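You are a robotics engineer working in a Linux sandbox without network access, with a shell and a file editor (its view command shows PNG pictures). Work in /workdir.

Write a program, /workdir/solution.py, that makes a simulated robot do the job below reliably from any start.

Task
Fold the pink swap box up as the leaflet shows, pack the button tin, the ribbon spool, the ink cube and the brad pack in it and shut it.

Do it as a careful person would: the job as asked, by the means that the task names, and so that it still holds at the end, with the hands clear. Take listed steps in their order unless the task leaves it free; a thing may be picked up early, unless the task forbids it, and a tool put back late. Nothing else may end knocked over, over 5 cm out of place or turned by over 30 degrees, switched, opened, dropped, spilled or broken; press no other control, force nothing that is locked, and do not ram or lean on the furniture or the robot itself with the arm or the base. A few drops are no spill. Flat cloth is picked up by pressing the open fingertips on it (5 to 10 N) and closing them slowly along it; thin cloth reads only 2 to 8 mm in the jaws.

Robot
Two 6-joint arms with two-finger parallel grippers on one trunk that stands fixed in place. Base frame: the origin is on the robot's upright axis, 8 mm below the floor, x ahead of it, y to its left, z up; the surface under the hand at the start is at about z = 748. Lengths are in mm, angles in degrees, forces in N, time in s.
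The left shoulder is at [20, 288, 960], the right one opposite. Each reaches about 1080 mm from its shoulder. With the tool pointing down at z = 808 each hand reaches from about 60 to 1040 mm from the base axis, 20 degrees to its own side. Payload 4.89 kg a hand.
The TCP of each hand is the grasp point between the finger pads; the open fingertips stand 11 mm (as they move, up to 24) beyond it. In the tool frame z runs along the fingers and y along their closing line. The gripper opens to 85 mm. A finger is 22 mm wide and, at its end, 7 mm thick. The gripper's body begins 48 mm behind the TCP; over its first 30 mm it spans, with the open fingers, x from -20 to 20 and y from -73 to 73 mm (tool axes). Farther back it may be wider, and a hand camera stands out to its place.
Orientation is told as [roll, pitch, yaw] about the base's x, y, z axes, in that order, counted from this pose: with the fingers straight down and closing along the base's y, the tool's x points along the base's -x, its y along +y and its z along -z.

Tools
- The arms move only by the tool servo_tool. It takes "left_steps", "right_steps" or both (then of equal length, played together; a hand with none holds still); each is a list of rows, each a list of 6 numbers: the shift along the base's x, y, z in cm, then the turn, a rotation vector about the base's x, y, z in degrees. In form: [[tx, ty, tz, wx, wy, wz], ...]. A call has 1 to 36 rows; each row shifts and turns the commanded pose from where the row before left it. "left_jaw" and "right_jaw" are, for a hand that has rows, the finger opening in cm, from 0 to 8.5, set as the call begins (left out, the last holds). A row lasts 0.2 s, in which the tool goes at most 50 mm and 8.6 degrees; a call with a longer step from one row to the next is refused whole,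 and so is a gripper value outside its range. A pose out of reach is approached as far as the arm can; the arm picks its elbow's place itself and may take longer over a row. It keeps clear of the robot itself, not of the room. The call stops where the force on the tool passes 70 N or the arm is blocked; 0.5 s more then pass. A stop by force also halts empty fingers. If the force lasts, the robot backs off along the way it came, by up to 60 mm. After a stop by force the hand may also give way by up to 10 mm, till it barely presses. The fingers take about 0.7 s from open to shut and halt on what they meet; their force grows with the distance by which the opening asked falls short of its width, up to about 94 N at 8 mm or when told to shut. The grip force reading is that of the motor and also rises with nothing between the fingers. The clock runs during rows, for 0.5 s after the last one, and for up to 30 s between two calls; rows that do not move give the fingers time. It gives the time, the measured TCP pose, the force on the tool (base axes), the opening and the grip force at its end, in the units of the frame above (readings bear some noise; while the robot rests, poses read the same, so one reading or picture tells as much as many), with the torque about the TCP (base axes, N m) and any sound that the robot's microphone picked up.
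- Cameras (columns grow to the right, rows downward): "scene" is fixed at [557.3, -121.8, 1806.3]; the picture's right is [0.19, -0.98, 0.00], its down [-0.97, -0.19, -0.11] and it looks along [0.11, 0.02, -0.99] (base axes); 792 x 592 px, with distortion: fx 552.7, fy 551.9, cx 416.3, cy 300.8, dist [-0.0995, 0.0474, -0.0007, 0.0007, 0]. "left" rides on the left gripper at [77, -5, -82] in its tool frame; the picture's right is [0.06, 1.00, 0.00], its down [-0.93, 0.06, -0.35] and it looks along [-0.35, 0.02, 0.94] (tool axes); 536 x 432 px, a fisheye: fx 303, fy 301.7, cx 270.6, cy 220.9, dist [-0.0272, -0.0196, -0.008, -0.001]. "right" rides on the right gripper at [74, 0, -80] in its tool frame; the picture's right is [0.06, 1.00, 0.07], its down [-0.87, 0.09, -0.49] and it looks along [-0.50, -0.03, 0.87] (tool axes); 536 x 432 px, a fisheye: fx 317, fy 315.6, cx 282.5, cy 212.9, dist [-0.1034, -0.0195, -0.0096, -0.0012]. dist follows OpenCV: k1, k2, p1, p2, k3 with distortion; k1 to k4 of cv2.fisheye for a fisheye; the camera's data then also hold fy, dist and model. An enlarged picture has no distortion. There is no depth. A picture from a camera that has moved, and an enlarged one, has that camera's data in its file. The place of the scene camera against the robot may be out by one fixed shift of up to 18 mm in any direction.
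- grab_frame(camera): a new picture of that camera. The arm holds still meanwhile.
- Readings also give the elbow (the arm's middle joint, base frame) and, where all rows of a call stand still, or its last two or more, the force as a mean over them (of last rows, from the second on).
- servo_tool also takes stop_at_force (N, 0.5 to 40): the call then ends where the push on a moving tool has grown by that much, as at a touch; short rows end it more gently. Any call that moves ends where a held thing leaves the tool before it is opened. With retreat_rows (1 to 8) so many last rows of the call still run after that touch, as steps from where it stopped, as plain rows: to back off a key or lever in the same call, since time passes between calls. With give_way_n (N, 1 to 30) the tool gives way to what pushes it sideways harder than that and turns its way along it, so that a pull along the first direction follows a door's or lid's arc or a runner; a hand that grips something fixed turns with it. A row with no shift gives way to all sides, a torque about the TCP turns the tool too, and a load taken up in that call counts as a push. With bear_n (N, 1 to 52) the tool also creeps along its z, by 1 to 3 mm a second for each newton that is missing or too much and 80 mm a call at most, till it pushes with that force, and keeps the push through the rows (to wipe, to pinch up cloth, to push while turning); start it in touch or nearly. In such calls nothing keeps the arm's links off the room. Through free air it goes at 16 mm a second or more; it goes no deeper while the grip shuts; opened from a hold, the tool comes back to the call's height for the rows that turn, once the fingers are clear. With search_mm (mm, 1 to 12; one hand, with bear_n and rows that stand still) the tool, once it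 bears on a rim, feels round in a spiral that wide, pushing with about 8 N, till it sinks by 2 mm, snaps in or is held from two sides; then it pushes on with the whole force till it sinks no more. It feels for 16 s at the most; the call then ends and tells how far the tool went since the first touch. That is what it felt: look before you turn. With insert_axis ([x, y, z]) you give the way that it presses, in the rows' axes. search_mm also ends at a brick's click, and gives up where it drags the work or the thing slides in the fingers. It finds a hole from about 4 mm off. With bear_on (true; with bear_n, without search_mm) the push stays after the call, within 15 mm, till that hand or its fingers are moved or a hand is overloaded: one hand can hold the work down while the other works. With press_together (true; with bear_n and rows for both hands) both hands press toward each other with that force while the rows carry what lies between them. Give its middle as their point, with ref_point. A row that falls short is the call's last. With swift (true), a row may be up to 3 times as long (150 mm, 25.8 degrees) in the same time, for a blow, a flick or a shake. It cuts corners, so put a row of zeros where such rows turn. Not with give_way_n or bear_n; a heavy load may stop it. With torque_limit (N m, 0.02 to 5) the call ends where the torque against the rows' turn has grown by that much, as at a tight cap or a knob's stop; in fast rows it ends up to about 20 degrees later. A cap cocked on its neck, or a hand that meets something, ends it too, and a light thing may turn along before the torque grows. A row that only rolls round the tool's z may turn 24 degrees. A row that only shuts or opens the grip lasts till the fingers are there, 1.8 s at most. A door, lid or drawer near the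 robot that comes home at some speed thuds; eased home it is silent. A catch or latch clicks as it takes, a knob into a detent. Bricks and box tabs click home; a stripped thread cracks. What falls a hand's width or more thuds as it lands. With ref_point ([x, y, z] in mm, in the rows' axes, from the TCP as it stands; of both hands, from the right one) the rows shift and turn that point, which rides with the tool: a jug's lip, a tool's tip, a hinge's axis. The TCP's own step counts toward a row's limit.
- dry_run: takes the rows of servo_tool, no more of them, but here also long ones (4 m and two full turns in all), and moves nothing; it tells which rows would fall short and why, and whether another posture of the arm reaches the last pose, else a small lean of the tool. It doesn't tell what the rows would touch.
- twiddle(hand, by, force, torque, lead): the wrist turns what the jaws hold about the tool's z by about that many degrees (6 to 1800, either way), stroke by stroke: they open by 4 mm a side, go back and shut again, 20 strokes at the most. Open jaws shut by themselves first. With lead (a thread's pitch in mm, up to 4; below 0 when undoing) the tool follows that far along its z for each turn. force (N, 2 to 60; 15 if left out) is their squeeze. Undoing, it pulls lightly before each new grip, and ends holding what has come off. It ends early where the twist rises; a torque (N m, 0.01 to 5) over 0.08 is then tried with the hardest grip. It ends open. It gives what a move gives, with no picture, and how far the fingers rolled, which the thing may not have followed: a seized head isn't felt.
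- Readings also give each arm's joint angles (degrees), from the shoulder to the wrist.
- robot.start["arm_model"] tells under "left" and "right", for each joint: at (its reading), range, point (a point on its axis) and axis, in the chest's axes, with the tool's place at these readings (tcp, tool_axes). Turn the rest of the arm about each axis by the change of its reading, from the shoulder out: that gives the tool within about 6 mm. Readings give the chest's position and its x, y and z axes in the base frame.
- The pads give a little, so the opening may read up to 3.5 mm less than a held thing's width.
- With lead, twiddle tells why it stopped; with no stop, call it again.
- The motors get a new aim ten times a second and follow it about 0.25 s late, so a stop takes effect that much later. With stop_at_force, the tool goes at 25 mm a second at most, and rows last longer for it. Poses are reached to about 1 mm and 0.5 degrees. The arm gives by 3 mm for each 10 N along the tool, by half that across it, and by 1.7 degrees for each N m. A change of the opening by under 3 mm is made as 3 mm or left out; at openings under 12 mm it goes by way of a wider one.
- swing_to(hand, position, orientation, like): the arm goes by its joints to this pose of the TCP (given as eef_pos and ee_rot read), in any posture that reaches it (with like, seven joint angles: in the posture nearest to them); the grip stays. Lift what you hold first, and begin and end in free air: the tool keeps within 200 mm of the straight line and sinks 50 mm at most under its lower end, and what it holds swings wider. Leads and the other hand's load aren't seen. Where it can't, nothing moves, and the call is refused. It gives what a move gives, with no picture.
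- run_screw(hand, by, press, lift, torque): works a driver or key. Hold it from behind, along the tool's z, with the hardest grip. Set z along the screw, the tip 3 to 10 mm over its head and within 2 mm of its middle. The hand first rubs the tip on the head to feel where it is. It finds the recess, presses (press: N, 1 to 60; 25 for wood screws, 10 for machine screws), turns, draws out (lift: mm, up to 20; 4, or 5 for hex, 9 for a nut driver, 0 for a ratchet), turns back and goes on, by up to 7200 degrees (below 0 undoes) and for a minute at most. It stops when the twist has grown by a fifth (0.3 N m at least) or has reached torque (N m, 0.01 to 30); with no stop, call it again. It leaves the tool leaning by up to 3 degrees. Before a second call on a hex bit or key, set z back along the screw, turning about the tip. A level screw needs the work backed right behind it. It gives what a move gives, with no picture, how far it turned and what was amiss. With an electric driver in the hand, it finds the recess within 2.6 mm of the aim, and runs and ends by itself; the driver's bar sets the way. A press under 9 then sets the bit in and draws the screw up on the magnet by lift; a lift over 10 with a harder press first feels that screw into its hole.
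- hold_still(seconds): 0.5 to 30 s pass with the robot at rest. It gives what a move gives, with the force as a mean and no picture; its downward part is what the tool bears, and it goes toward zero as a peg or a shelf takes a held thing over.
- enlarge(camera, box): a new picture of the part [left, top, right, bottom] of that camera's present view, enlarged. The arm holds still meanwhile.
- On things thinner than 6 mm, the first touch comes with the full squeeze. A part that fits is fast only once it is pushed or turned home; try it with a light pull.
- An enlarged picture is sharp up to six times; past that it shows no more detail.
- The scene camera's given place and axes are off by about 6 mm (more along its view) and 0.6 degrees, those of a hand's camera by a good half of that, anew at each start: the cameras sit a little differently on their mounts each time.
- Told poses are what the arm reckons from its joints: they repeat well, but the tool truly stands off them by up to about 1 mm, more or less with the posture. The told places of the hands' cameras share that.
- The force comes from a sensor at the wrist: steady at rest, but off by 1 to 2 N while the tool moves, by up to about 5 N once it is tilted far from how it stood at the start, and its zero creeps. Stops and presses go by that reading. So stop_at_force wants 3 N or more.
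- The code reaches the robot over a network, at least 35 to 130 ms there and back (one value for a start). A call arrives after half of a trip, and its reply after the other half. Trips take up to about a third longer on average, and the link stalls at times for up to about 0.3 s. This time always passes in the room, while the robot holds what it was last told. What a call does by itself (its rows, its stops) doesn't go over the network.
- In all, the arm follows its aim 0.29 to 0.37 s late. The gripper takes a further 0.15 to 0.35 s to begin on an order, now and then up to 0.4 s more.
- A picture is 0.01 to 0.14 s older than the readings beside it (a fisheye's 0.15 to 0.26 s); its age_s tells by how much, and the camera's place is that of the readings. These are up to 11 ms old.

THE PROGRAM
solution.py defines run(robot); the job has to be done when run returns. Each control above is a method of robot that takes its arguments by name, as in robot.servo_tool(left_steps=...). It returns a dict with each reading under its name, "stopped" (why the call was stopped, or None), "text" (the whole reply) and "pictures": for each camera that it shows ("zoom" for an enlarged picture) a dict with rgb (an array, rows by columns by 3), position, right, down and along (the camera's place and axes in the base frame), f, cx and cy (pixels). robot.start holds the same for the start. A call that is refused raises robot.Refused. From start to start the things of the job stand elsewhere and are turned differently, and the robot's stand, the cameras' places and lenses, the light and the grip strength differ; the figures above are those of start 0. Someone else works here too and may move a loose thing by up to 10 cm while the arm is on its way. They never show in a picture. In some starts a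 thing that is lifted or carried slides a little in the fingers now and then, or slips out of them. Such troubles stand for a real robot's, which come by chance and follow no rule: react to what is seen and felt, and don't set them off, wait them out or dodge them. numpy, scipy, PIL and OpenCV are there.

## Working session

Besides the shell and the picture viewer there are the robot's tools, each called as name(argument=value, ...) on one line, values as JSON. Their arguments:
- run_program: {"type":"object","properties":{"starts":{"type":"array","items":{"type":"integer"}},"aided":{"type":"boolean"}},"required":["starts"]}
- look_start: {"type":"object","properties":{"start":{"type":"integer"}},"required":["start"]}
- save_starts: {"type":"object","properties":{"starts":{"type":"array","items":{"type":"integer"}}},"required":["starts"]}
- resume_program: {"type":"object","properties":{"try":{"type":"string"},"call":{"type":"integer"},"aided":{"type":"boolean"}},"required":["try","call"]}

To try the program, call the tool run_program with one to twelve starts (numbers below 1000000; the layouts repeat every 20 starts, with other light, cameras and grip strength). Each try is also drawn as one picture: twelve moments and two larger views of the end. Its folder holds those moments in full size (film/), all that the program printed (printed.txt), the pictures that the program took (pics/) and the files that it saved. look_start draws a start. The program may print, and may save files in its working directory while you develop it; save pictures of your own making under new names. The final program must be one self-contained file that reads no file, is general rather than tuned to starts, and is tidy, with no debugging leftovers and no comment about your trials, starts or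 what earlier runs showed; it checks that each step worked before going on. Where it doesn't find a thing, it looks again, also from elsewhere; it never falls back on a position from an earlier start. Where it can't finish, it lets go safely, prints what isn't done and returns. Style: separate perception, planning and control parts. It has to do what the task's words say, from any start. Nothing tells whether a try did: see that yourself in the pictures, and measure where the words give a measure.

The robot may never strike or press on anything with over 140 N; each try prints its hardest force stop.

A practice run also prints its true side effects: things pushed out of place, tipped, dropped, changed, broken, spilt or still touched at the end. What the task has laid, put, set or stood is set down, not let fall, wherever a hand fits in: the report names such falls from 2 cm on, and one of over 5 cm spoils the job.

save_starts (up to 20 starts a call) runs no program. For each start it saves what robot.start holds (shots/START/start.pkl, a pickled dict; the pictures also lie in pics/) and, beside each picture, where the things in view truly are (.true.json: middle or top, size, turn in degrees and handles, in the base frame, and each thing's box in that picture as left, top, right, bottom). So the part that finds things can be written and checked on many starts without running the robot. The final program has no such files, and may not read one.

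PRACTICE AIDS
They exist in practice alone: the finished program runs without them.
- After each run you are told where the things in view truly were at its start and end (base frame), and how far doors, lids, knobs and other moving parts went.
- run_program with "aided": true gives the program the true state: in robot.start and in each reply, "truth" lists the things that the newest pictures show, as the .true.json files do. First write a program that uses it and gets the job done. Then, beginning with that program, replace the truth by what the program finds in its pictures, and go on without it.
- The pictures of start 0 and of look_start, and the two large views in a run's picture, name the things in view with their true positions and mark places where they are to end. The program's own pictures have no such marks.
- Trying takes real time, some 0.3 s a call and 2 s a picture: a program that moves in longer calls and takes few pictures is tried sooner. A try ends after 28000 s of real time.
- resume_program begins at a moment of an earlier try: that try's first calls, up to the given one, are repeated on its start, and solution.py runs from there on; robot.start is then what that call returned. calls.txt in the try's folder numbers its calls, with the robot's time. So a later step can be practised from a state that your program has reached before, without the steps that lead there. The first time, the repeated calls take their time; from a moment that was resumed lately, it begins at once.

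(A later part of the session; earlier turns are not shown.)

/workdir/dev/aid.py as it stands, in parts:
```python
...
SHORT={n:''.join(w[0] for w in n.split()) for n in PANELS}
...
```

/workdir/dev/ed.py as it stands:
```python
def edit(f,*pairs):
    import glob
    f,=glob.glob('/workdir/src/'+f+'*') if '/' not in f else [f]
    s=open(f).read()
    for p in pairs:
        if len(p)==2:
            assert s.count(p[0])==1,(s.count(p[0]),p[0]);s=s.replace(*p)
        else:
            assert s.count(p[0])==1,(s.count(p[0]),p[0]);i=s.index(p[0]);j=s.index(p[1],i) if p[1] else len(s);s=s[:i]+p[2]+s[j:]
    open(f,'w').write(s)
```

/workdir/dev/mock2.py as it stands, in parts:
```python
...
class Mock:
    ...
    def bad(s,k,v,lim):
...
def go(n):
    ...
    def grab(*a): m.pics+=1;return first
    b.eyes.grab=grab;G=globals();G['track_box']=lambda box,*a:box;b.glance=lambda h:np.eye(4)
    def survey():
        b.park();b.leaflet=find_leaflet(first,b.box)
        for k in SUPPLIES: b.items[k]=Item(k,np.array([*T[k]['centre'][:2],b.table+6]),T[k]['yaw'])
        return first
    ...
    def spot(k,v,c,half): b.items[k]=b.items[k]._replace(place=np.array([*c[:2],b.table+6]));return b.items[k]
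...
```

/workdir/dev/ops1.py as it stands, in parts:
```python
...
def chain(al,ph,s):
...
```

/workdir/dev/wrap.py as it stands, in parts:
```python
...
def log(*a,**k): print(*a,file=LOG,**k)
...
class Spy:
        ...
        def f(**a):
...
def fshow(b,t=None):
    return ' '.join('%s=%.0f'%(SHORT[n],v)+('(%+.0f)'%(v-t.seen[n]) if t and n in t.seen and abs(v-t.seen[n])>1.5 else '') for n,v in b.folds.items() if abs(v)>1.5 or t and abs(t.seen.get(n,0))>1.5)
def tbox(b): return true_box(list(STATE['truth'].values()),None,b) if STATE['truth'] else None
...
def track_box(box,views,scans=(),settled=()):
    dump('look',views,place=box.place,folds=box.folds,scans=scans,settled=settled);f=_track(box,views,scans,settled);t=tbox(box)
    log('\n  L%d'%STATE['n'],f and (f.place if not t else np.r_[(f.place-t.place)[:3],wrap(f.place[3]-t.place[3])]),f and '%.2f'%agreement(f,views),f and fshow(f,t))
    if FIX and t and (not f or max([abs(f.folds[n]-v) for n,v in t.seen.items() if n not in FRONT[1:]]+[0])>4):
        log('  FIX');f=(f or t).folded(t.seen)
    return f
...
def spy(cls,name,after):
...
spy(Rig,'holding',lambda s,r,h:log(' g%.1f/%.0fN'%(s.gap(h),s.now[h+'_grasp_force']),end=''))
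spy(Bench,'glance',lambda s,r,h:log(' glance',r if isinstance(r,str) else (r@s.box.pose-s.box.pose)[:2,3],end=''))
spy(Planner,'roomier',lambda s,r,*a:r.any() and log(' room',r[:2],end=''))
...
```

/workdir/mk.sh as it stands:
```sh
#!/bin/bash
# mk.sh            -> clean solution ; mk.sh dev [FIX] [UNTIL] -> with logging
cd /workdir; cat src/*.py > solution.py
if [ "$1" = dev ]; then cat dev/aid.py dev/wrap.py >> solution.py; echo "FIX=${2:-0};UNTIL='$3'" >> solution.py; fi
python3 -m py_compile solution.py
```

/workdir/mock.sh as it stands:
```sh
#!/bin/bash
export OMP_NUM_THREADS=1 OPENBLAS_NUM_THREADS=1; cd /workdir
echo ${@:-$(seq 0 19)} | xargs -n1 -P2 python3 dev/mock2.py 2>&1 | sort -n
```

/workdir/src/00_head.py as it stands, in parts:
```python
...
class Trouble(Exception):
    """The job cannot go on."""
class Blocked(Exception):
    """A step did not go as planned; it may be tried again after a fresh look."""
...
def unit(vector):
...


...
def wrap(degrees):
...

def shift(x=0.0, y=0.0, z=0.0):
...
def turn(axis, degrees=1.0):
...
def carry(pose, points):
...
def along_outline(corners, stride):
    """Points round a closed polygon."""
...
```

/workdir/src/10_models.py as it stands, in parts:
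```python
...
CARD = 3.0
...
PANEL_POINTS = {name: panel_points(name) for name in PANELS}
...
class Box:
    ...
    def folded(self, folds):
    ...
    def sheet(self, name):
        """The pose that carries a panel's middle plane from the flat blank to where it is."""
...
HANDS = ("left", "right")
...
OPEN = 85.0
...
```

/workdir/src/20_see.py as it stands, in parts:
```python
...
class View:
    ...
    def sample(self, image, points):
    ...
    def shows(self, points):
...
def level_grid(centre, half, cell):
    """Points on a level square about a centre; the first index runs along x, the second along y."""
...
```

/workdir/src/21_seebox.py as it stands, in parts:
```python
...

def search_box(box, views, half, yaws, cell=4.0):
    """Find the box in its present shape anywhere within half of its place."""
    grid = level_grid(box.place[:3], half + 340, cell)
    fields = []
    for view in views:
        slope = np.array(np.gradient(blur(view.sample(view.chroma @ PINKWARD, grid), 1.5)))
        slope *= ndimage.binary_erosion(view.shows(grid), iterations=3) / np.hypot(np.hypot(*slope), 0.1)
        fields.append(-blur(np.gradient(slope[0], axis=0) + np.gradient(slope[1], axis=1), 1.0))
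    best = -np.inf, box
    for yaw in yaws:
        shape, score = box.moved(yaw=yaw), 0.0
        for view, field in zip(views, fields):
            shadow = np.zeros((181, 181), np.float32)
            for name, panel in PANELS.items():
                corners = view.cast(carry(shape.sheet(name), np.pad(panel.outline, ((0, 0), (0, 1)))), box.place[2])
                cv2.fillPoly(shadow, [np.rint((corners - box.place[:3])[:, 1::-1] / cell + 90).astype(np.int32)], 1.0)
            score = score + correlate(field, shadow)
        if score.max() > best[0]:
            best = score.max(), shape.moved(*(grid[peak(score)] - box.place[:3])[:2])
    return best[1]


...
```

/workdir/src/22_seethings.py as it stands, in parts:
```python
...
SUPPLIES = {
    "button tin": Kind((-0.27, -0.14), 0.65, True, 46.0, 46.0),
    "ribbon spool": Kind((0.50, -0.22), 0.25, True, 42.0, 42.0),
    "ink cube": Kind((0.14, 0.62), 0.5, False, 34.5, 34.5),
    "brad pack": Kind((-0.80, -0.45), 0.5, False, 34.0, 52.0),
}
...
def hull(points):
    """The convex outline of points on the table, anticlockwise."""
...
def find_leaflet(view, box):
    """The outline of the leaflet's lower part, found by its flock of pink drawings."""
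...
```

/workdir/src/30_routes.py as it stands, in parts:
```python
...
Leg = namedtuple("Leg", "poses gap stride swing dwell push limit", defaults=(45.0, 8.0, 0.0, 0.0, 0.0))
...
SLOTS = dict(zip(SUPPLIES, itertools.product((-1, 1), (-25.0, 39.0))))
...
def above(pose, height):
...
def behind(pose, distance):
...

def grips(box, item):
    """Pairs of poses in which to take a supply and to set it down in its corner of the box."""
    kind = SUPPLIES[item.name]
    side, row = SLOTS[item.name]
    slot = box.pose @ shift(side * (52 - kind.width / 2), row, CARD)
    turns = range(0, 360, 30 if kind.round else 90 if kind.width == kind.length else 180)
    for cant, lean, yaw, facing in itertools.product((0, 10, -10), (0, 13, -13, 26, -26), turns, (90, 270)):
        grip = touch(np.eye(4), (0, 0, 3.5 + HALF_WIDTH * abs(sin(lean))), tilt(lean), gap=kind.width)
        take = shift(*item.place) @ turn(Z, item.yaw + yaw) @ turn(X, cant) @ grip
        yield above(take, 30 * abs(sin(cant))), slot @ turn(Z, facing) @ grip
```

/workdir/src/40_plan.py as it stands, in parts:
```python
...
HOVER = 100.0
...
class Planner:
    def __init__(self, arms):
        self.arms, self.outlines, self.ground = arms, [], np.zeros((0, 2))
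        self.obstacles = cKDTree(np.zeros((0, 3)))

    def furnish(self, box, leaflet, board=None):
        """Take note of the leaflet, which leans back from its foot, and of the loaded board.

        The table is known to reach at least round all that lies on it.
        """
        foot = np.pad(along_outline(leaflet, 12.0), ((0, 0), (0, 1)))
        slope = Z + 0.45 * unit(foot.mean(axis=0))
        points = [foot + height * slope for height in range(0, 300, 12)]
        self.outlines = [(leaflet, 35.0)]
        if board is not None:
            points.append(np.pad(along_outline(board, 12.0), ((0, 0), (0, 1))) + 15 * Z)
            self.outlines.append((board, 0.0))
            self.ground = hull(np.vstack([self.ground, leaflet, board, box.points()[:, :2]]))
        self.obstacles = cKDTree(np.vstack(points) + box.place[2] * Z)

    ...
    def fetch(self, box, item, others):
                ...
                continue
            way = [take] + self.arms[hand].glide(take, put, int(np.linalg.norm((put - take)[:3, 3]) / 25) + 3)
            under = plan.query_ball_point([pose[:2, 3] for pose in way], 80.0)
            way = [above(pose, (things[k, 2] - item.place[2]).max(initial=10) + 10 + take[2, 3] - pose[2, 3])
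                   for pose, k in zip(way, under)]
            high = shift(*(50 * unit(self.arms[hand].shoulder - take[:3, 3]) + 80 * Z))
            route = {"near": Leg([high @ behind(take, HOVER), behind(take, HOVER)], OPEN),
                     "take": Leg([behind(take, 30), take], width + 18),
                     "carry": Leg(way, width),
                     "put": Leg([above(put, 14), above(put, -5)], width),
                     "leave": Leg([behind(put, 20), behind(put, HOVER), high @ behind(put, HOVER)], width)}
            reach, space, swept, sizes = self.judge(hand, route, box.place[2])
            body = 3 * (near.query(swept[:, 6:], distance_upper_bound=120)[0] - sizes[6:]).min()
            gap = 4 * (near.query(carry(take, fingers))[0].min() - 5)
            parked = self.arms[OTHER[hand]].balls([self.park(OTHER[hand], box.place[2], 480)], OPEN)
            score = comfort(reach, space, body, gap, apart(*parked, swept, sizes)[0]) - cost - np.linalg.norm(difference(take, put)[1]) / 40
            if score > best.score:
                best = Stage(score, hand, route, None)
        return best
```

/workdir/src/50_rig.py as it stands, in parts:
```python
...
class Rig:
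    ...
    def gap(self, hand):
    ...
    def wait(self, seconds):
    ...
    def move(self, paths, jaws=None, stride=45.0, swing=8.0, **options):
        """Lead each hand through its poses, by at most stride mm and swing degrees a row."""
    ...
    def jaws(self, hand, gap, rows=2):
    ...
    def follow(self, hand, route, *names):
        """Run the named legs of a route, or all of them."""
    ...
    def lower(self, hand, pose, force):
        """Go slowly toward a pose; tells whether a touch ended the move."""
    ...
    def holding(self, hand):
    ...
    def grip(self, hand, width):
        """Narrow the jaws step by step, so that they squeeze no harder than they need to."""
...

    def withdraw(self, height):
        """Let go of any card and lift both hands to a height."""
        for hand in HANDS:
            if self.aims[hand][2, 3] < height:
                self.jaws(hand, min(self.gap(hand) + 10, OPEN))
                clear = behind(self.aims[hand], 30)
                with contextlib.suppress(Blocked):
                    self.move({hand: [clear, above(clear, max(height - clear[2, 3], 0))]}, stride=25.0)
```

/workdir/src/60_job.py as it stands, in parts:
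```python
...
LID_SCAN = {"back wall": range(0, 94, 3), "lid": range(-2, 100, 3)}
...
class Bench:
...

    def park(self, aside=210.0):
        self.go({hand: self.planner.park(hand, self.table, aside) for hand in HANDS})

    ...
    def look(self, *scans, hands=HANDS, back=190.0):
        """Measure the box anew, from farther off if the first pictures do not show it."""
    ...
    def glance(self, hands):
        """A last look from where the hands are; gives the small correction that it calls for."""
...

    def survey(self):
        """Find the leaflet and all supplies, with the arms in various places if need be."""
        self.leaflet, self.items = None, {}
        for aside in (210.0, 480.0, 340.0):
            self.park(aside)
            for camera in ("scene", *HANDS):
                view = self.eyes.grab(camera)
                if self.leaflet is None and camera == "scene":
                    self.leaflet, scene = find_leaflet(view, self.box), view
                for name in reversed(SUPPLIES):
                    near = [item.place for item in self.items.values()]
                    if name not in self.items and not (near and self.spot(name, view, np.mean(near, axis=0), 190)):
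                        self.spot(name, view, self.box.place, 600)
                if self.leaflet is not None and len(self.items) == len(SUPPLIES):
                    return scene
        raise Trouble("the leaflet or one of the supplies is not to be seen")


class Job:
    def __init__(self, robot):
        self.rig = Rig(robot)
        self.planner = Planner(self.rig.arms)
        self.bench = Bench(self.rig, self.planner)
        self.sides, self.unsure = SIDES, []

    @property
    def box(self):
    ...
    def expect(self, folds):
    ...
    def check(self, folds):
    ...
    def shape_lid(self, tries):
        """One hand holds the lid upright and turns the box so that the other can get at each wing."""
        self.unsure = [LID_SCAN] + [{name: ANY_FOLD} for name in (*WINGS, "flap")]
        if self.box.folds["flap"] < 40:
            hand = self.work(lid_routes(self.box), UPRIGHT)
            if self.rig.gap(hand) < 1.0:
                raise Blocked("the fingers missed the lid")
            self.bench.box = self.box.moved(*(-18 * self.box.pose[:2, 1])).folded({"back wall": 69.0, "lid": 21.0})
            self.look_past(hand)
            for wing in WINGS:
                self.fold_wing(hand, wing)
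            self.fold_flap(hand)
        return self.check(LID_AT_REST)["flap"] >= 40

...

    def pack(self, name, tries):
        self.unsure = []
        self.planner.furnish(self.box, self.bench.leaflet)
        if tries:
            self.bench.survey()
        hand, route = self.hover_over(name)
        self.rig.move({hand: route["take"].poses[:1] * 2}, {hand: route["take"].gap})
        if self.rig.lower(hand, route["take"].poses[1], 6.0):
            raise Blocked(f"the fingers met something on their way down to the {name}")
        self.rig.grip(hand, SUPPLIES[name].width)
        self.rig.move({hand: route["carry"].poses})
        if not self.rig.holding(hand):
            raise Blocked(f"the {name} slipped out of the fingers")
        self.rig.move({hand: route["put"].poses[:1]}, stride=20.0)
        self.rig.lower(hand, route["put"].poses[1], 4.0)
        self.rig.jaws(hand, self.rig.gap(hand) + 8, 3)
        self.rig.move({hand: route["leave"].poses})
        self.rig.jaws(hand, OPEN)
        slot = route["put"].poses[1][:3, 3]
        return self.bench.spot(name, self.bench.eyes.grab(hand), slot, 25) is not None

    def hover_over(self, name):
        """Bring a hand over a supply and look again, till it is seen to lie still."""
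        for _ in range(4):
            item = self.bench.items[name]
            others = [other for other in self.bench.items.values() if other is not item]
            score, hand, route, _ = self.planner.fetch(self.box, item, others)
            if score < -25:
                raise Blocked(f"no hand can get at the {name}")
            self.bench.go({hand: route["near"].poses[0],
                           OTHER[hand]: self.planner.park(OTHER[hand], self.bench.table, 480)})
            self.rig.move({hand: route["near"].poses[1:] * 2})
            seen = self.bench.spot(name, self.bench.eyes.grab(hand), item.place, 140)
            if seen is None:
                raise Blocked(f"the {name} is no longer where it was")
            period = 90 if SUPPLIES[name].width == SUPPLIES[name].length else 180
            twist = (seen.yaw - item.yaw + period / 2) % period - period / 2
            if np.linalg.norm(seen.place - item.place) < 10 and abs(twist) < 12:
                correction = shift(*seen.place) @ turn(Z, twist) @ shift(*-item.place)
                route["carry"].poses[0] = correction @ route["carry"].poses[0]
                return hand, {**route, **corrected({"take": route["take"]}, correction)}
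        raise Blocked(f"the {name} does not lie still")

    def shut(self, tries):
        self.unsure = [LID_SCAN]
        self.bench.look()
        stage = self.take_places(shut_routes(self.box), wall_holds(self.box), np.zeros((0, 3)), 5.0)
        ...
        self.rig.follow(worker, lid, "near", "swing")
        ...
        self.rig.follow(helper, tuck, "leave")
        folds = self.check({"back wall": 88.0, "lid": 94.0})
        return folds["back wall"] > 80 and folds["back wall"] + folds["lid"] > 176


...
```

View /workdir/dev/m.png

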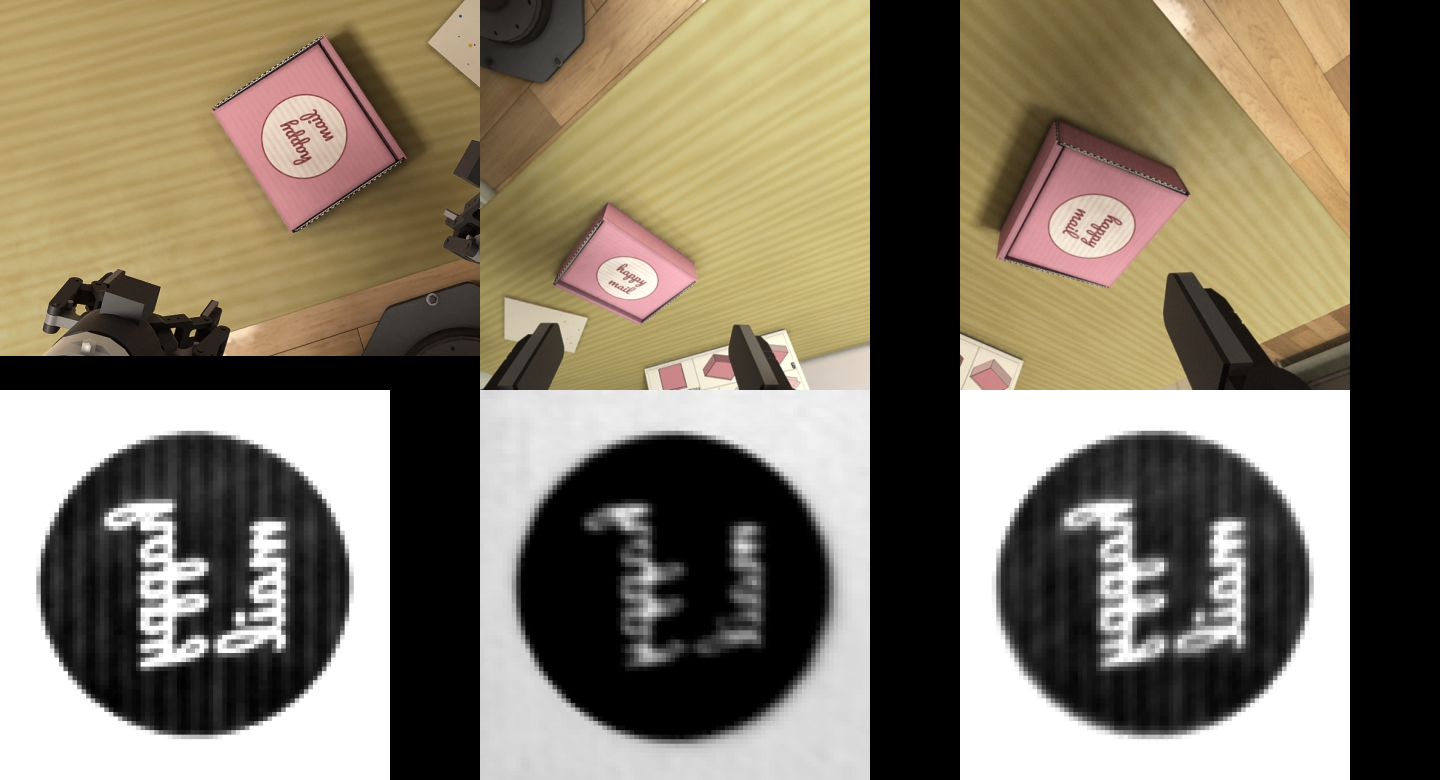

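```bash
cd /workdir && python3 - <<'E'
exec(open('dev/ed.py').read())
edit('21',('def search_box','''def lid_fold(box, views):
    """The fold of a nearly shut lid: that at which all views agree best on where its label is."""
    label = level_grid(PANEL_POINTS["lid"].mean(axis=0) - CARD / 2 * Z, 64, 1.5)

    def likeness(fold):
        points = carry(box.folded({"lid": fold}).sheet("lid"), label)
        prints = [(view.sample(view.pinkness, points) - 0.5) * view.shows(points) for view in views]
        return sum(np.vdot(*pair) for pair in itertools.combinations(prints, 2))

    return max(range(60, 102), key=likeness)


def search_box'''))
edit('40',('    def furnish','    def park','''    def furnish(self, box, leaflet, board):
        """Take note of the leaflet, which leans back from its foot, and of the loaded board.

        The table is known to reach at least round all that lies on it.
        """
        foot, rim = (np.pad(along_outline(outline, 12.0), ((0, 0), (0, 1)), constant_values=box.place[2])
                     for outline in (leaflet, board))
        slope = Z + 0.45 * unit(foot.mean(axis=0) * (1, 1, 0))
        self.leaflet = np.vstack([foot + height * slope for height in range(0, 300, 12)])
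        self.obstacles = cKDTree(np.vstack([self.leaflet, rim + 15 * Z]))
        self.outlines = [(leaflet, 35.0), (board, 0.0)]
        self.ground = hull(np.vstack([leaflet, board, box.points()[:, :2]]))

    def admit_to_board(self):
        self.obstacles = cKDTree(self.leaflet)

'''),
('''        self.arms, self.outlines, self.ground = arms, [], np.zeros((0, 2))
        self.obstacles = cKDTree(np.zeros((0, 3)))
''','''        self.arms = arms
        self.leaflet = self.obstacles = self.outlines = self.ground = None
'''),
('''                     "carry": Leg(way, width),
                     "put": Leg([above(put, 14), above(put, -5)], width),
                     "leave": Leg([behind(put, 20), behind(put, HOVER), high @ behind(put, HOVER)], width)}''',
'''                     "carry": Leg(way, width),
                     "put": Leg([put], width),
                     "leave": Leg([behind(put, HOVER), high @ behind(put, HOVER)], OPEN)}'''))
edit('60',('    def survey(self):','class Job','''    def survey(self, *lost):
        """Find the leaflet and the supplies whose place isn't known, from various sides if need be."""
        self.items = {name: item for name, item in self.items.items() if name not in lost}
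        for aside in (210.0, 480.0, 340.0):
            self.park(aside)
            scene = self.eyes.grab("scene")
            if self.leaflet is None:
                self.leaflet = find_leaflet(scene, self.box)
            for view in itertools.chain([scene], map(self.eyes.grab, HANDS)):
                for name in reversed(SUPPLIES):
                    near = [item.place for item in self.items.values()]
                    if name not in self.items and not (near and self.spot(name, view, np.mean(near, axis=0), 190)):
                        self.spot(name, view, self.box.place, 600)
                if self.leaflet is not None and len(self.items) == len(SUPPLIES):
                    return scene
        raise Trouble("the leaflet or one of the supplies is not to be seen")


'''),
('    def pack(self','    def hover_over','''    def pack(self, name, tries):
        self.unsure = []
        self.planner.admit_to_board()
        if tries:
            self.bench.survey(name)
            if self.bench.packed(name):
                return True
        hand, route = self.hover_over(name)
        start, take = route["take"].poses
        self.rig.move({hand: [start] * 2}, {hand: route["take"].gap})
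        if self.rig.lower(hand, take, 6.0):
            raise Blocked(f"the fingers met something on their way down to the {name}")
        self.rig.grip(hand, SUPPLIES[name].width)
        try:
            self.rig.move({hand: route["carry"].poses})
            self.bench.glance(HANDS)
        except Blocked:
            self.rig.move({hand: route["carry"].poses[:1]})
            self.rig.set_down(hand, take)
            raise
        self.rig.set_down(hand, *route["put"].poses)
        self.rig.follow(hand, route, "leave")
        self.bench.spot(name, self.bench.eyes.grab(hand), slot(self.box, name)[:3, 3], 40)
        return self.bench.packed(name)

'''),
('''    def survey(self, *lost):''','''    def packed(self, name):
        return np.linalg.norm(self.items[name].place - slot(self.box, name)[:3, 3]) < 15

    def survey(self, *lost):'''),
('''        folds = self.check({"back wall": 88.0, "lid": 94.0})
        return folds["back wall"] > 80 and folds["back wall"] + folds["lid"] > 176
''','''        self.rig.wait(3.0)
        self.expect({"back wall": 88.0, "lid": 94.0})
        views = self.bench.look(LID_SCAN)
        folds = self.box.folds
        if folds["back wall"] > 75 and folds["lid"] > 65:
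            folds["back wall"] = 88.0
            folds["lid"] = lid_fold(self.box, views)
        return folds["back wall"] + folds["lid"] > 178
'''),
('''        self.unsure = [LID_SCAN]
        self.bench.look()
''','''        self.unsure = [LID_SCAN]
        self.bench.settled.add("flap")
        self.bench.look()
'''))
edit('30',('def grips(box','    turns = range','''def slot(box, name):
    """Where a supply is to stand in the box, clear of the wings and the flap."""
    side, row = SLOTS[name]
    return box.pose @ shift(side * (52 - SUPPLIES[name].width / 2), row, CARD)


def grips(box, item):
    """Pairs of poses in which to take a supply and to set it down in its slot."""
    kind = SUPPLIES[item.name]
'''),('slot @ turn(Z, facing) @ grip','slot(box, item.name) @ turn(Z, facing) @ grip'))
edit('50',('    def withdraw','''    def set_down(self, hand, pose):
        """Lower what the hand holds till it stands, let go and draw the fingers off it."""
        if not self.holding(hand):
            raise Blocked("the thing slipped out of the fingers")
        self.move({hand: [above(pose, 14)]}, stride=20.0)
        self.lower(hand, above(pose, -5), 4.0)
        self.jaws(hand, self.gap(hand) + 8, 3)
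        self.move({hand: [behind(pose, 20), behind(pose, 65)]})

    def withdraw'''))
edit('/workdir/dev/wrap.py',("spy(Bench,'glance',lambda s,r,h:log(' glance',r if isinstance(r,str) else (r@s.box.pose-s.box.pose)[:2,3],end=''))",
"""_agr=agreement
def agreement(*a): STATE['agr']=_agr(*a);return STATE['agr']
spy(Bench,'glance',lambda s,r,h:log(' gl',r if isinstance(r,str) else '%.1f'%np.linalg.norm((r@s.box.pose-s.box.pose)[:2,3]),'%.2f'%STATE['agr'],end=''))"""),
("""    return ' '.join('%s=%.0f'%(SHORT[n],v)+('(%+.0f)'%(v-t.seen[n]) if t and n in t.seen and abs(v-t.seen[n])>1.5 else '') for n,v in b.folds.items() if abs(v)>1.5 or t and abs(t.seen.get(n,0))>1.5)""",
"""    old=STATE.get('folds',{});STATE['folds']=dict(b.folds);err={n:v-t.seen[n] for n,v in b.folds.items() if t and n in t.seen and abs(v-t.seen[n])>3.5}
    return ' '.join('%s=%.0f'%(SHORT[n],v)+('(%+.0f)'%err[n] if n in err else '') for n,v in b.folds.items() if abs(v-old.get(n,0))>1.5 or n in err)"""),
("f and (f.place if not t else np.r_[(f.place-t.place)[:3],wrap(f.place[3]-t.place[3])])","f and ('moved %s'%(f.place-box.place).round()[[0,1,3]] if abs(f.place-box.place).max()>4 else '')+(' err %s'%wrap(f.place-t.place) if t and abs(wrap(f.place-t.place)).max()>2 else '')"))
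edit('/workdir/dev/mock2.py',("def survey():","def survey(*a):"))
E
./mk.sh dev && ./mock.sh 3 18
```

```text
                           ~~^^^^^^^^
                           ~~^^^^^^^^
                  ^^^^^^^^^^^^^^^^^^^^^^^^^^^^^
                  ^^^^^^^^^^^^^^^^^^^^^^^^^^^^^
              ~~~~~~~~~~~~~~~~~~~~~^^^^^^^^^^^^^^^^^^^^^^^^^^^
              ~~~~~~~~~~~~~~~~~~~~~^^^^^^^^^^^^^^^^^^^^^^^^^^^
         ~~~~^^^
         ~~~~^^^
    b.park();b.leaflet=find_leaflet(first,b.box)
    b.park();b.leaflet=find_leaflet(first,b.box)
    for n in sys.argv[1:]: go(int(n))
    for n in sys.argv[1:]: go(int(n))
    s.bad('obst',(s.job.planner.obstacles.query(c)[0]-r).min(),3)
    s.bad('obst',(s.job.planner.obstacles.query(c)[0]-r).min(),3)
    scene = self.bench.survey()
    scene = self.bench.survey()
    self.go({hand: self.planner.park(hand, self.table, aside) for hand in HANDS})
    self.go({hand: self.planner.park(hand, self.table, aside) for hand in HANDS})
    self.note(self.robot.servo_tool(**rows, **jaws, **options))
    self.note(self.robot.servo_tool(**rows, **jaws, **options))
    self.play(tracks, jaws, **({"swift": True} if swift else {}))
    self.play(tracks, jaws, **({"swift": True} if swift else {}))
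    self.rig.travel(goals, dict.fromkeys(goals, OPEN))
    self.rig.travel(goals, dict.fromkeys(goals, OPEN))
    try: step(0)
    try: step(0)
    ~~~~~~^^
    ~~~~~~^^
    ~~~~~~~^^^^^^^^^^^^^^^^^^^^^^^^^^^^^^^^^^^^^^^^^^^^^^^^^^^^^^^^^^^^^^^^^^^^^^
    ~~~~~~~^^^^^^^^^^^^^^^^^^^^^^^^^^^^^^^^^^^^^^^^^^^^^^^^^^^^^^^^^^^^^^^^^^^^^^
    ~~~~~~~~~^^^^^^^^^^^^^^^^^^^^^^^^^^^^^^^^^^^^^^^^^^^^^^^^^^^^
    ~~~~~~~~~^^^^^^^^^^^^^^^^^^^^^^^^^^^^^^^^^^^^^^^^^^^^^^^^^^^^
    ~~~~~~~~~~~~~~~^^^^^^^^^^^^^^^^^^^^^^^^^^^^^^^^^^^
    ~~~~~~~~~~~~~~~^^^^^^^^^^^^^^^^^^^^^^^^^^^^^^^^^^^
  File "/workdir/dev/mock2.py", line 26, in servo_tool
  File "/workdir/dev/mock2.py", line 26, in servo_tool
  File "/workdir/dev/mock2.py", line 35, in survey
  File "/workdir/dev/mock2.py", line 35, in survey
  File "/workdir/dev/mock2.py", line 57, in go
  File "/workdir/dev/mock2.py", line 57, in go
  File "/workdir/dev/mock2.py", line 61, in <module>
  File "/workdir/dev/mock2.py", line 61, in <module>
  File "/workdir/src/50_rig.py", line 50, in play
  File "/workdir/src/50_rig.py", line 50, in play
  File "/workdir/src/50_rig.py", line 96, in travel
  File "/workdir/src/50_rig.py", line 96, in travel
  File "/workdir/src/60_job.py", line 225, in get_ready
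  File "/workdir/src/60_job.py", line 225, in get_ready
  File "/workdir/src/60_job.py", line 26, in go
  File "/workdir/src/60_job.py", line 26, in go
  File "/workdir/src/60_job.py", line 29, in park
  File "/workdir/src/60_job.py", line 29, in park
AttributeError: 'NoneType' object has no attribute 'query'
AttributeError: 'NoneType' object has no attribute 'query'
Traceback (most recent call last):
Traceback (most recent call last):
```

```bash
cd /workdir && python3 - <<'E'
exec(open('dev/ed.py').read())
edit('/workdir/dev/mock2.py',("            s.bad('obst',","            if s.job.planner.obstacles: s.bad('obst',"))
edit('60',('''            self.rig.move({hand: route["carry"].poses[:1]})
''','''            self.rig.retrace(hand, route["carry"].poses)
'''))
edit('50',('    def set_down','''    def retrace(self, hand, way):
        """Go back along the part of a way that the hand has come."""
        reached = np.linalg.norm((np.array(way) - self.aims[hand])[:, :3, 3], axis=1).argmin()
        self.move({hand: way[reached::-1]})

    def set_down'''))
E
sed -i 's/2>&1 | sort -n/2>\&1 | tail -22 | sort -sn/' mock.sh; ./mk.sh dev && ./mock.sh 3 18
```

```text
3 r35 l39 l39 r39 l38 r35 r28 D[-12 -46] l39 l37 S-150 S15 S135 Fr39 Fr40 Fr39 Fr39 l37 | t=430 calls=196 pics=61 cpu=30
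18 D[  5 208] l35 l39 r39 l39 l37 l35 l28 r39 r37 S105 S-60 S-15 Fr39 Fr39 Fr37 Fr23 r37 | t=431 calls=196 pics=61 cpu=21
```

run_program(starts=[9,38,37,34], aided=true)

```text
start 9: the program ran to its end; ended at 489 s after 270 calls; force stops 1, the hardest at 103 N; side effects: none; picture: runs/045_start9/film.png
truly, at the start (base frame, mm): pink swap box middle [544.0, 93.0, 747.0], turned -70.0 degrees; button tin middle [441.0, -205.0, 761.0], turned 14.0 degrees; pink swap box inside top [545.0, 94.0, 748.0], turned -70.0 degrees; ribbon spool middle [474.0, -332.0, 761.0], turned 78.0 degrees; ink cube middle [434.0, -261.0, 761.0], turned -11.0 degrees; brad pack middle [524.0, -224.0, 760.0], turned -120.0 degrees; supplies board middle [471.0, -258.0, 748.0], turned -120.0 degrees; pink swap box back wall middle [644.0, 129.0, 747.0], turned to -0.0 degrees (shut 90.0, open 0.0); pink swap box left side middle [505.0, 203.0, 747.0], turned to 0.0 degrees (shut 90.0, open 0.0); pink swap box front wall middle [443.0, 57.0, 747.0], turned to -0.0 degrees (shut 90.0, open 0.0); pink swap box right side middle [583.0, -17.0, 747.0], turned to 0.0 degrees (shut 90.0, open 0.0); pink swap box left back ear middle [605.0, 238.0, 747.0], turned to 0.0 degrees (shut 90.0, open 0.0); pink swap box wall top middle [417.0, 47.0, 747.0], turned to -0.0 degrees (shut 90.0, open 0.0); pink swap box left front ear middle [403.0, 166.0, 747.0], turned to -0.0 degrees (shut 90.0, open 0.0); pink swap box right back ear middle [683.0, 19.0, 747.0], turned to 0.0 degrees (shut 90.0, open 0.0); pink swap box inner wall middle [390.0, 38.0, 747.0], turned to -0.0 degrees (shut 90.0, open 0.0)
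truly, at the end (base frame, mm): pink swap box middle [550.0, 93.0, 747.0], turned -71.0 degrees; button tin middle [441.0, -205.0, 761.0], turned 14.0 degrees; pink swap box inside top [552.0, 94.0, 748.0], turned -71.0 degrees; ribbon spool middle [474.0, -332.0, 761.0], turned 78.0 degrees; ink cube middle [434.0, -261.0, 761.0], turned -11.0 degrees; brad pack middle [524.0, -224.0, 760.0], turned -120.0 degrees; pink swap box inner wall middle [455.0, 60.0, 803.0], turned to 72.4 degrees (shut 90.0, open 0.0); pink swap box right front ear middle [496.0, 9.0, 771.0], turned to 87.7 degrees (shut 90.0, open 0.0); pink swap box wall top middle [438.0, 54.0, 785.0], turned to 25.1 degrees (shut 90.0, open 0.0); pink swap box left side middle [520.0, 179.0, 772.0], turned to 90.8 degrees (shut 90.0, open 0.0); pink swap box left front ear middle [455.0, 126.0, 771.0], turned to 87.6 degrees (shut 90.0, open 0.0); pink swap box right side middle [580.0, 7.0, 772.0], turned to 90.9 degrees (shut 90.0, open 0.0); pink swap box front wall middle [456.0, 60.0, 764.0], turned to 43.9 degrees (shut 90.0, open 0.0); pink swap box left back ear middle [606.0, 180.0, 771.0], turned to 84.4 degrees (shut 90.0, open 0.0); supplies board middle [471.0, -258.0, 748.0], turned -120.0 degrees; pink swap box right back ear middle [647.0, 60.0, 771.0], turned to 85.6 degrees (shut 90.0, open 0.0)
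truly, parts that move: pink swap box back wall turns from 90 (shut) to 0 (open) degrees: -0 at the start, -0 to 2.9 on the way, 0 at the end; pink swap box left side turns from 90 (shut) to 0 (open) degrees: 0 at the start, 0 to 159 on the way, 90.8 at the end; pink swap box front wall turns from 90 (shut) to 0 (open) degrees: -0 at the start, -0 to 90.7 on the way, 43.9 at the end; pink swap box right side turns from 90 (shut) to 0 (open) degrees: 0 at the start, 0 to 159.6 on the way, 90.9 at the end; pink swap box left back ear turns from 90 (shut) to 0 (open) degrees: 0 at the start, -72.3 to 144.6 on the way, 84.4 at the end; pink swap box wall top turns from 90 (shut) to 0 (open) degrees: -0 at the start, -2 to 96.5 on the way, 25.1 at the end; pink swap box left front ear turns from 90 (shut) to 0 (open) degrees: -0 at the start, -72.4 to 142.8 on the way, 87.6 at the end; pink swap box right back ear turns from 90 (shut) to 0 (open) degrees: 0 at the start, -74.3 to 146.3 on the way, 85.6 at the end
Stopped: stopped in row 4 (right hand): the force on the tool passed its limit at 103 N (the readings are from after the stop); the commanded pose is now the measured one. Not done: lock the front wall over the ears; raise the back wall; fold the lid's wings and flap; pack the button tin; pack the ribbon spool; pack the ink cube; pack the brad pack; shut the box.

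start 38: the program ran to its end; ended at 36 s after 37 calls; force stops 0; side effects: none; picture: runs/045_start38/film.png
truly, at the start (base frame, mm): pink swap box middle [780.0, 248.0, 733.0], turned 151.0 degrees; button tin middle [872.0, -94.0, 748.0], turned -65.0 degrees; pink swap box inside top [779.0, 246.0, 735.0], turned 151.0 degrees; ribbon spool middle [911.0, -198.0, 748.0], turned 164.0 degrees; ink cube middle [844.0, -146.0, 748.0], turned -33.0 degrees; brad pack middle [969.0, -108.0, 747.0], turned -52.0 degrees; pink swap box right side middle [677.0, 304.0, 733.0], turned to 0.0 degrees (shut 90.0, open 0.0); pink swap box right back ear middle [626.0, 210.0, 733.0], turned to 0.0 degrees (shut 90.0, open 0.0); pink swap box back wall middle [728.0, 154.0, 733.0], turned to -0.0 degrees (shut 90.0, open 0.0); pink swap box right front ear middle [729.0, 398.0, 733.0], turned to -0.0 degrees (shut 90.0, open 0.0); pink swap box right lid wing middle [585.0, 113.0, 733.0], turned to 0.0 degrees (shut 90.0, open 0.0); pink swap box front wall middle [831.0, 341.0, 733.0], turned to -0.0 degrees (shut 90.0, open 0.0); pink swap box lid middle [679.0, 65.0, 733.0], turned to 0.0 degrees (shut 90.0, open 0.0); pink swap box wall top middle [845.0, 366.0, 733.0], turned to -0.0 degrees (shut 90.0, open 0.0); pink swap box lid flap middle [633.0, -20.0, 733.0], turned to 0.0 degrees (shut 90.0, open 0.0); pink swap box inner wall middle [858.0, 391.0, 733.0], turned to -0.0 degrees (shut 90.0, open 0.0)
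truly, at the end (base frame, mm): pink swap box middle [780.0, 248.0, 734.0], turned 151.0 degrees; button tin middle [872.0, -94.0, 748.0], turned -65.0 degrees; pink swap box inside top [779.0, 246.0, 735.0], turned 151.0 degrees; ribbon spool middle [911.0, -198.0, 748.0], turned 164.0 degrees; ink cube middle [844.0, -146.0, 748.0], turned -33.0 degrees; brad pack middle [969.0, -108.0, 747.0], turned -52.0 degrees; pink swap box lid middle [679.0, 65.0, 734.0], turned to -0.0 degrees (shut 90.0, open 0.0); pink swap box right side middle [677.0, 304.0, 734.0], turned to 0.0 degrees (shut 90.0, open 0.0); pink swap box right lid wing middle [585.0, 113.0, 734.0], turned to 0.0 degrees (shut 90.0, open 0.0); pink swap box lid flap middle [633.0, -20.0, 733.0], turned to -0.0 degrees (shut 90.0, open 0.0); pink swap box back wall middle [728.0, 154.0, 734.0], turned to 0.0 degrees (shut 90.0, open 0.0); pink swap box left lid wing middle [771.0, 11.0, 734.0], turned to 0.0 degrees (shut 90.0, open 0.0); pink swap box right back ear middle [626.0, 210.0, 734.0], turned to 0.0 degrees (shut 90.0, open 0.0); pink swap box right front ear middle [729.0, 398.0, 734.0], turned to -0.0 degrees (shut 90.0, open 0.0); pink swap box left back ear middle [831.0, 98.0, 734.0], turned to 0.0 degrees (shut 90.0, open 0.0); pink swap box front wall middle [831.0, 341.0, 733.0], turned to -0.0 degrees (shut 90.0, open 0.0)
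truly, parts that move: pink swap box right side turns from 90 (shut) to 0 (open) degrees: 0 at the start, 0 to 0 on the way, 0 at the end; pink swap box right back ear turns from 90 (shut) to 0 (open) degrees: 0 at the start, 0 to 0 on the way, 0 at the end; pink swap box back wall turns from 90 (shut) to 0 (open) degrees: -0 at the start, -0 to -0 on the way, 0 at the end; pink swap box right front ear turns from 90 (shut) to 0 (open) degrees: -0 at the start, -0 to -0 on the way, -0 at the end; pink swap box right lid wing turns from 90 (shut) to 0 (open) degrees: 0 at the start, 0 to 0 on the way, 0 at the end; pink swap box front wall turns from 90 (shut) to 0 (open) degrees: -0 at the start, -0 to -0 on the way, -0 at the end; pink swap box lid turns from 90 (shut) to 0 (open) degrees: 0 at the start, 0 to 0 on the way, -0 at the end; pink swap box wall top turns from 90 (shut) to 0 (open) degrees: -0 at the start, -0 to -0 on the way, -0 at the end
Stopped: the arms have no room for it. Not done: raise one side; raise the other side; fold in the left front ear; fold in the left back ear; fold in the right front ear; fold in the right back ear; square the left side; square the right side; raise the front wall; lock the front wall over the ears; raise the back wall; fold the lid's wings and flap; pack the button tin; pack the ribbon spool; pack the ink cube; pack the brad pack; shut the box.

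start 37: the program ran to its end; ended at 501 s after 274 calls; force stops 1, the hardest at 70 N; side effects: none; picture: runs/045_start37/film.png
truly, at the start (base frame, mm): pink swap box middle [692.0, 353.0, 732.0], turned -30.0 degrees; button tin middle [935.0, 162.0, 746.0], turned 81.0 degrees; pink swap box inside top [693.0, 354.0, 733.0], turned -30.0 degrees; ribbon spool middle [813.0, 159.0, 746.0], turned -156.0 degrees; ink cube middle [865.0, 202.0, 745.0], turned -155.0 degrees; brad pack middle [885.0, 105.0, 745.0], turned 69.0 degrees; pink swap box left front ear middle [537.0, 318.0, 732.0], turned to -0.0 degrees (shut 90.0, open 0.0); pink swap box left side middle [591.0, 411.0, 732.0], turned to 0.0 degrees (shut 90.0, open 0.0); pink swap box left back ear middle [644.0, 503.0, 732.0], turned to 0.0 degrees (shut 90.0, open 0.0); pink swap box front wall middle [639.0, 260.0, 732.0], turned to -0.0 degrees (shut 90.0, open 0.0); pink swap box wall top middle [625.0, 236.0, 732.0], turned to -0.0 degrees (shut 90.0, open 0.0); pink swap box inner wall middle [611.0, 211.0, 732.0], turned to -0.0 degrees (shut 90.0, open 0.0); pink swap box back wall middle [745.0, 445.0, 732.0], turned to -0.0 degrees (shut 90.0, open 0.0); pink swap box left lid wing middle [706.0, 589.0, 732.0], turned to 0.0 degrees (shut 90.0, open 0.0); pink swap box right front ear middle [739.0, 201.0, 732.0], turned to -0.0 degrees (shut 90.0, open 0.0); pink swap box right side middle [793.0, 294.0, 732.0], turned to 0.0 degrees (shut 90.0, open 0.0)
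truly, at the end (base frame, mm): pink swap box middle [622.0, 278.0, 732.0], turned -27.0 degrees; button tin middle [935.0, 162.0, 746.0], turned 81.0 degrees; pink swap box inside top [622.0, 280.0, 733.0], turned -27.0 degrees; ribbon spool middle [813.0, 159.0, 746.0], turned -156.0 degrees; ink cube middle [865.0, 202.0, 745.0], turned -155.0 degrees; brad pack middle [885.0, 105.0, 745.0], turned 69.0 degrees; pink swap box inner wall middle [577.0, 191.0, 790.0], turned to 75.5 degrees (shut 90.0, open 0.0); pink swap box wall top middle [569.0, 174.0, 772.0], turned to 19.7 degrees (shut 90.0, open 0.0); pink swap box left side middle [541.0, 319.0, 757.0], turned to 91.7 degrees (shut 90.0, open 0.0); pink swap box front wall middle [577.0, 190.0, 750.0], turned to 47.7 degrees (shut 90.0, open 0.0); pink swap box right front ear middle [641.0, 180.0, 756.0], turned to 88.1 degrees (shut 90.0, open 0.0); pink swap box left front ear middle [531.0, 235.0, 756.0], turned to 88.4 degrees (shut 90.0, open 0.0); pink swap box left back ear middle [602.0, 379.0, 756.0], turned to 84.7 degrees (shut 90.0, open 0.0); pink swap box right side middle [703.0, 237.0, 757.0], turned to 91.1 degrees (shut 90.0, open 0.0); pink swap box back wall middle [670.0, 374.0, 732.0], turned to 0.0 degrees (shut 90.0, open 0.0); pink swap box left lid wing middle [622.0, 515.0, 732.0], turned to 0.0 degrees (shut 90.0, open 0.0)
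truly, parts that move: pink swap box left front ear turns from 90 (shut) to 0 (open) degrees: -0 at the start, -73.1 to 143.4 on the way, 88.4 at the end; pink swap box left side turns from 90 (shut) to 0 (open) degrees: 0 at the start, 0 to 159.2 on the way, 91.7 at the end; pink swap box left back ear turns from 90 (shut) to 0 (open) degrees: 0 at the start, -73 to 146.3 on the way, 84.7 at the end; pink swap box front wall turns from 90 (shut) to 0 (open) degrees: -0 at the start, -0 to 90.5 on the way, 47.7 at the end; pink swap box wall top turns from 90 (shut) to 0 (open) degrees: -0 at the start, -9.7 to 98.3 on the way, 19.7 at the end; pink swap box inner wall turns from 90 (shut) to 0 (open) degrees: -0 at the start, -0.7 to 132.2 on the way, 75.5 at the end; pink swap box back wall turns from 90 (shut) to 0 (open) degrees: -0 at the start, -0 to 3.6 on the way, 0 at the end; pink swap box left lid wing turns from 90 (shut) to 0 (open) degrees: 0 at the start, 0 to 0 on the way, 0 at the end
Stopped: stopped in row 6 (left hand): the force on the tool passed its limit at 70 N (the readings are from after the stop); the commanded pose is now the measured one. Not done: lock the front wall over the ears; raise the back wall; fold the lid's wings and flap; pack the button tin; pack the ribbon spool; pack the ink cube; pack the brad pack; shut the box.

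start 34: the program ran to its end; ended at 310 s after 172 calls; force stops 0; side effects: none; picture: runs/045_start34/film.png
truly, at the start (base frame, mm): pink swap box middle [503.0, -179.0, 750.0], turned -55.0 degrees; button tin middle [374.0, -430.0, 765.0], turned 73.0 degrees; pink swap box inside top [505.0, -178.0, 752.0], turned -55.0 degrees; ribbon spool middle [415.0, -574.0, 765.0], turned -76.0 degrees; ink cube middle [342.0, -563.0, 765.0], turned 160.0 degrees; brad pack middle [440.0, -466.0, 764.0], turned 127.0 degrees; supplies board middle [405.0, -509.0, 752.0], turned -108.0 degrees; pink swap box left back ear middle [525.0, -23.0, 750.0], turned to 0.0 degrees (shut 90.0, open 0.0); pink swap box left lid wing middle [617.0, 28.0, 750.0], turned to 0.0 degrees (shut 90.0, open 0.0); pink swap box right front ear middle [481.0, -336.0, 750.0], turned to -0.0 degrees (shut 90.0, open 0.0); pink swap box back wall middle [591.0, -118.0, 750.0], turned to -0.0 degrees (shut 90.0, open 0.0); pink swap box lid middle [675.0, -61.0, 750.0], turned to 0.0 degrees (shut 90.0, open 0.0); pink swap box left side middle [437.0, -83.0, 750.0], turned to 0.0 degrees (shut 90.0, open 0.0); pink swap box inner wall middle [369.0, -271.0, 750.0], turned to -0.0 degrees (shut 90.0, open 0.0); pink swap box wall top middle [392.0, -256.0, 750.0], turned to -0.0 degrees (shut 90.0, open 0.0); pink swap box front wall middle [416.0, -240.0, 750.0], turned to -0.0 degrees (shut 90.0, open 0.0)
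truly, at the end (base frame, mm): pink swap box middle [509.0, -180.0, 750.0], turned -56.0 degrees; button tin middle [374.0, -430.0, 765.0], turned 73.0 degrees; pink swap box inside top [510.0, -179.0, 752.0], turned -56.0 degrees; ribbon spool middle [415.0, -574.0, 765.0], turned -76.0 degrees; ink cube middle [342.0, -563.0, 765.0], turned 160.0 degrees; brad pack middle [440.0, -466.0, 764.0], turned 127.0 degrees; pink swap box left side middle [459.0, -104.0, 776.0], turned to 91.9 degrees (shut 90.0, open 0.0); pink swap box right front ear middle [475.0, -276.0, 774.0], turned to 83.9 degrees (shut 90.0, open 0.0); pink swap box inner wall middle [373.0, -270.0, 750.0], turned to -0.0 degrees (shut 90.0, open 0.0); pink swap box wall top middle [396.0, -255.0, 750.0], turned to 0.0 degrees (shut 90.0, open 0.0); pink swap box left back ear middle [541.0, -83.0, 774.0], turned to 85.3 degrees (shut 90.0, open 0.0); pink swap box left front ear middle [407.0, -174.0, 774.0], turned to 84.2 degrees (shut 90.0, open 0.0); pink swap box front wall middle [420.0, -239.0, 750.0], turned to -0.0 degrees (shut 90.0, open 0.0); pink swap box right side middle [559.0, -255.0, 776.0], turned to 92.0 degrees (shut 90.0, open 0.0); pink swap box left lid wing middle [626.0, 26.0, 750.0], turned to 0.0 degrees (shut 90.0, open 0.0); supplies board middle [405.0, -509.0, 752.0], turned -108.0 degrees
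truly, parts that move: pink swap box left back ear turns from 90 (shut) to 0 (open) degrees: 0 at the start, -73.4 to 146.2 on the way, 85.3 at the end; pink swap box left lid wing turns from 90 (shut) to 0 (open) degrees: 0 at the start, 0 to 0 on the way, 0 at the end; pink swap box right front ear turns from 90 (shut) to 0 (open) degrees: -0 at the start, -73.7 to 143.1 on the way, 83.9 at the end; pink swap box back wall turns from 90 (shut) to 0 (open) degrees: -0 at the start, -0 to -0 on the way, 0 at the end; pink swap box lid turns from 90 (shut) to 0 (open) degrees: 0 at the start, 0 to 0 on the way, -0 at the end; pink swap box left side turns from 90 (shut) to 0 (open) degrees: 0 at the start, 0 to 159.3 on the way, 91.9 at the end; pink swap box inner wall turns from 90 (shut) to 0 (open) degrees: -0 at the start, -0 to -0 on the way, -0 at the end; pink swap box wall top turns from 90 (shut) to 0 (open) degrees: -0 at the start, -0 to -0 on the way, 0 at the end
Stopped: a pose was out of reach. Not done: raise the front wall; lock the front wall over the ears; raise the back wall; fold the lid's wings and flap; pack the button tin; pack the ribbon spool; pack the ink cube; pack the brad pack; shut the box.
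```

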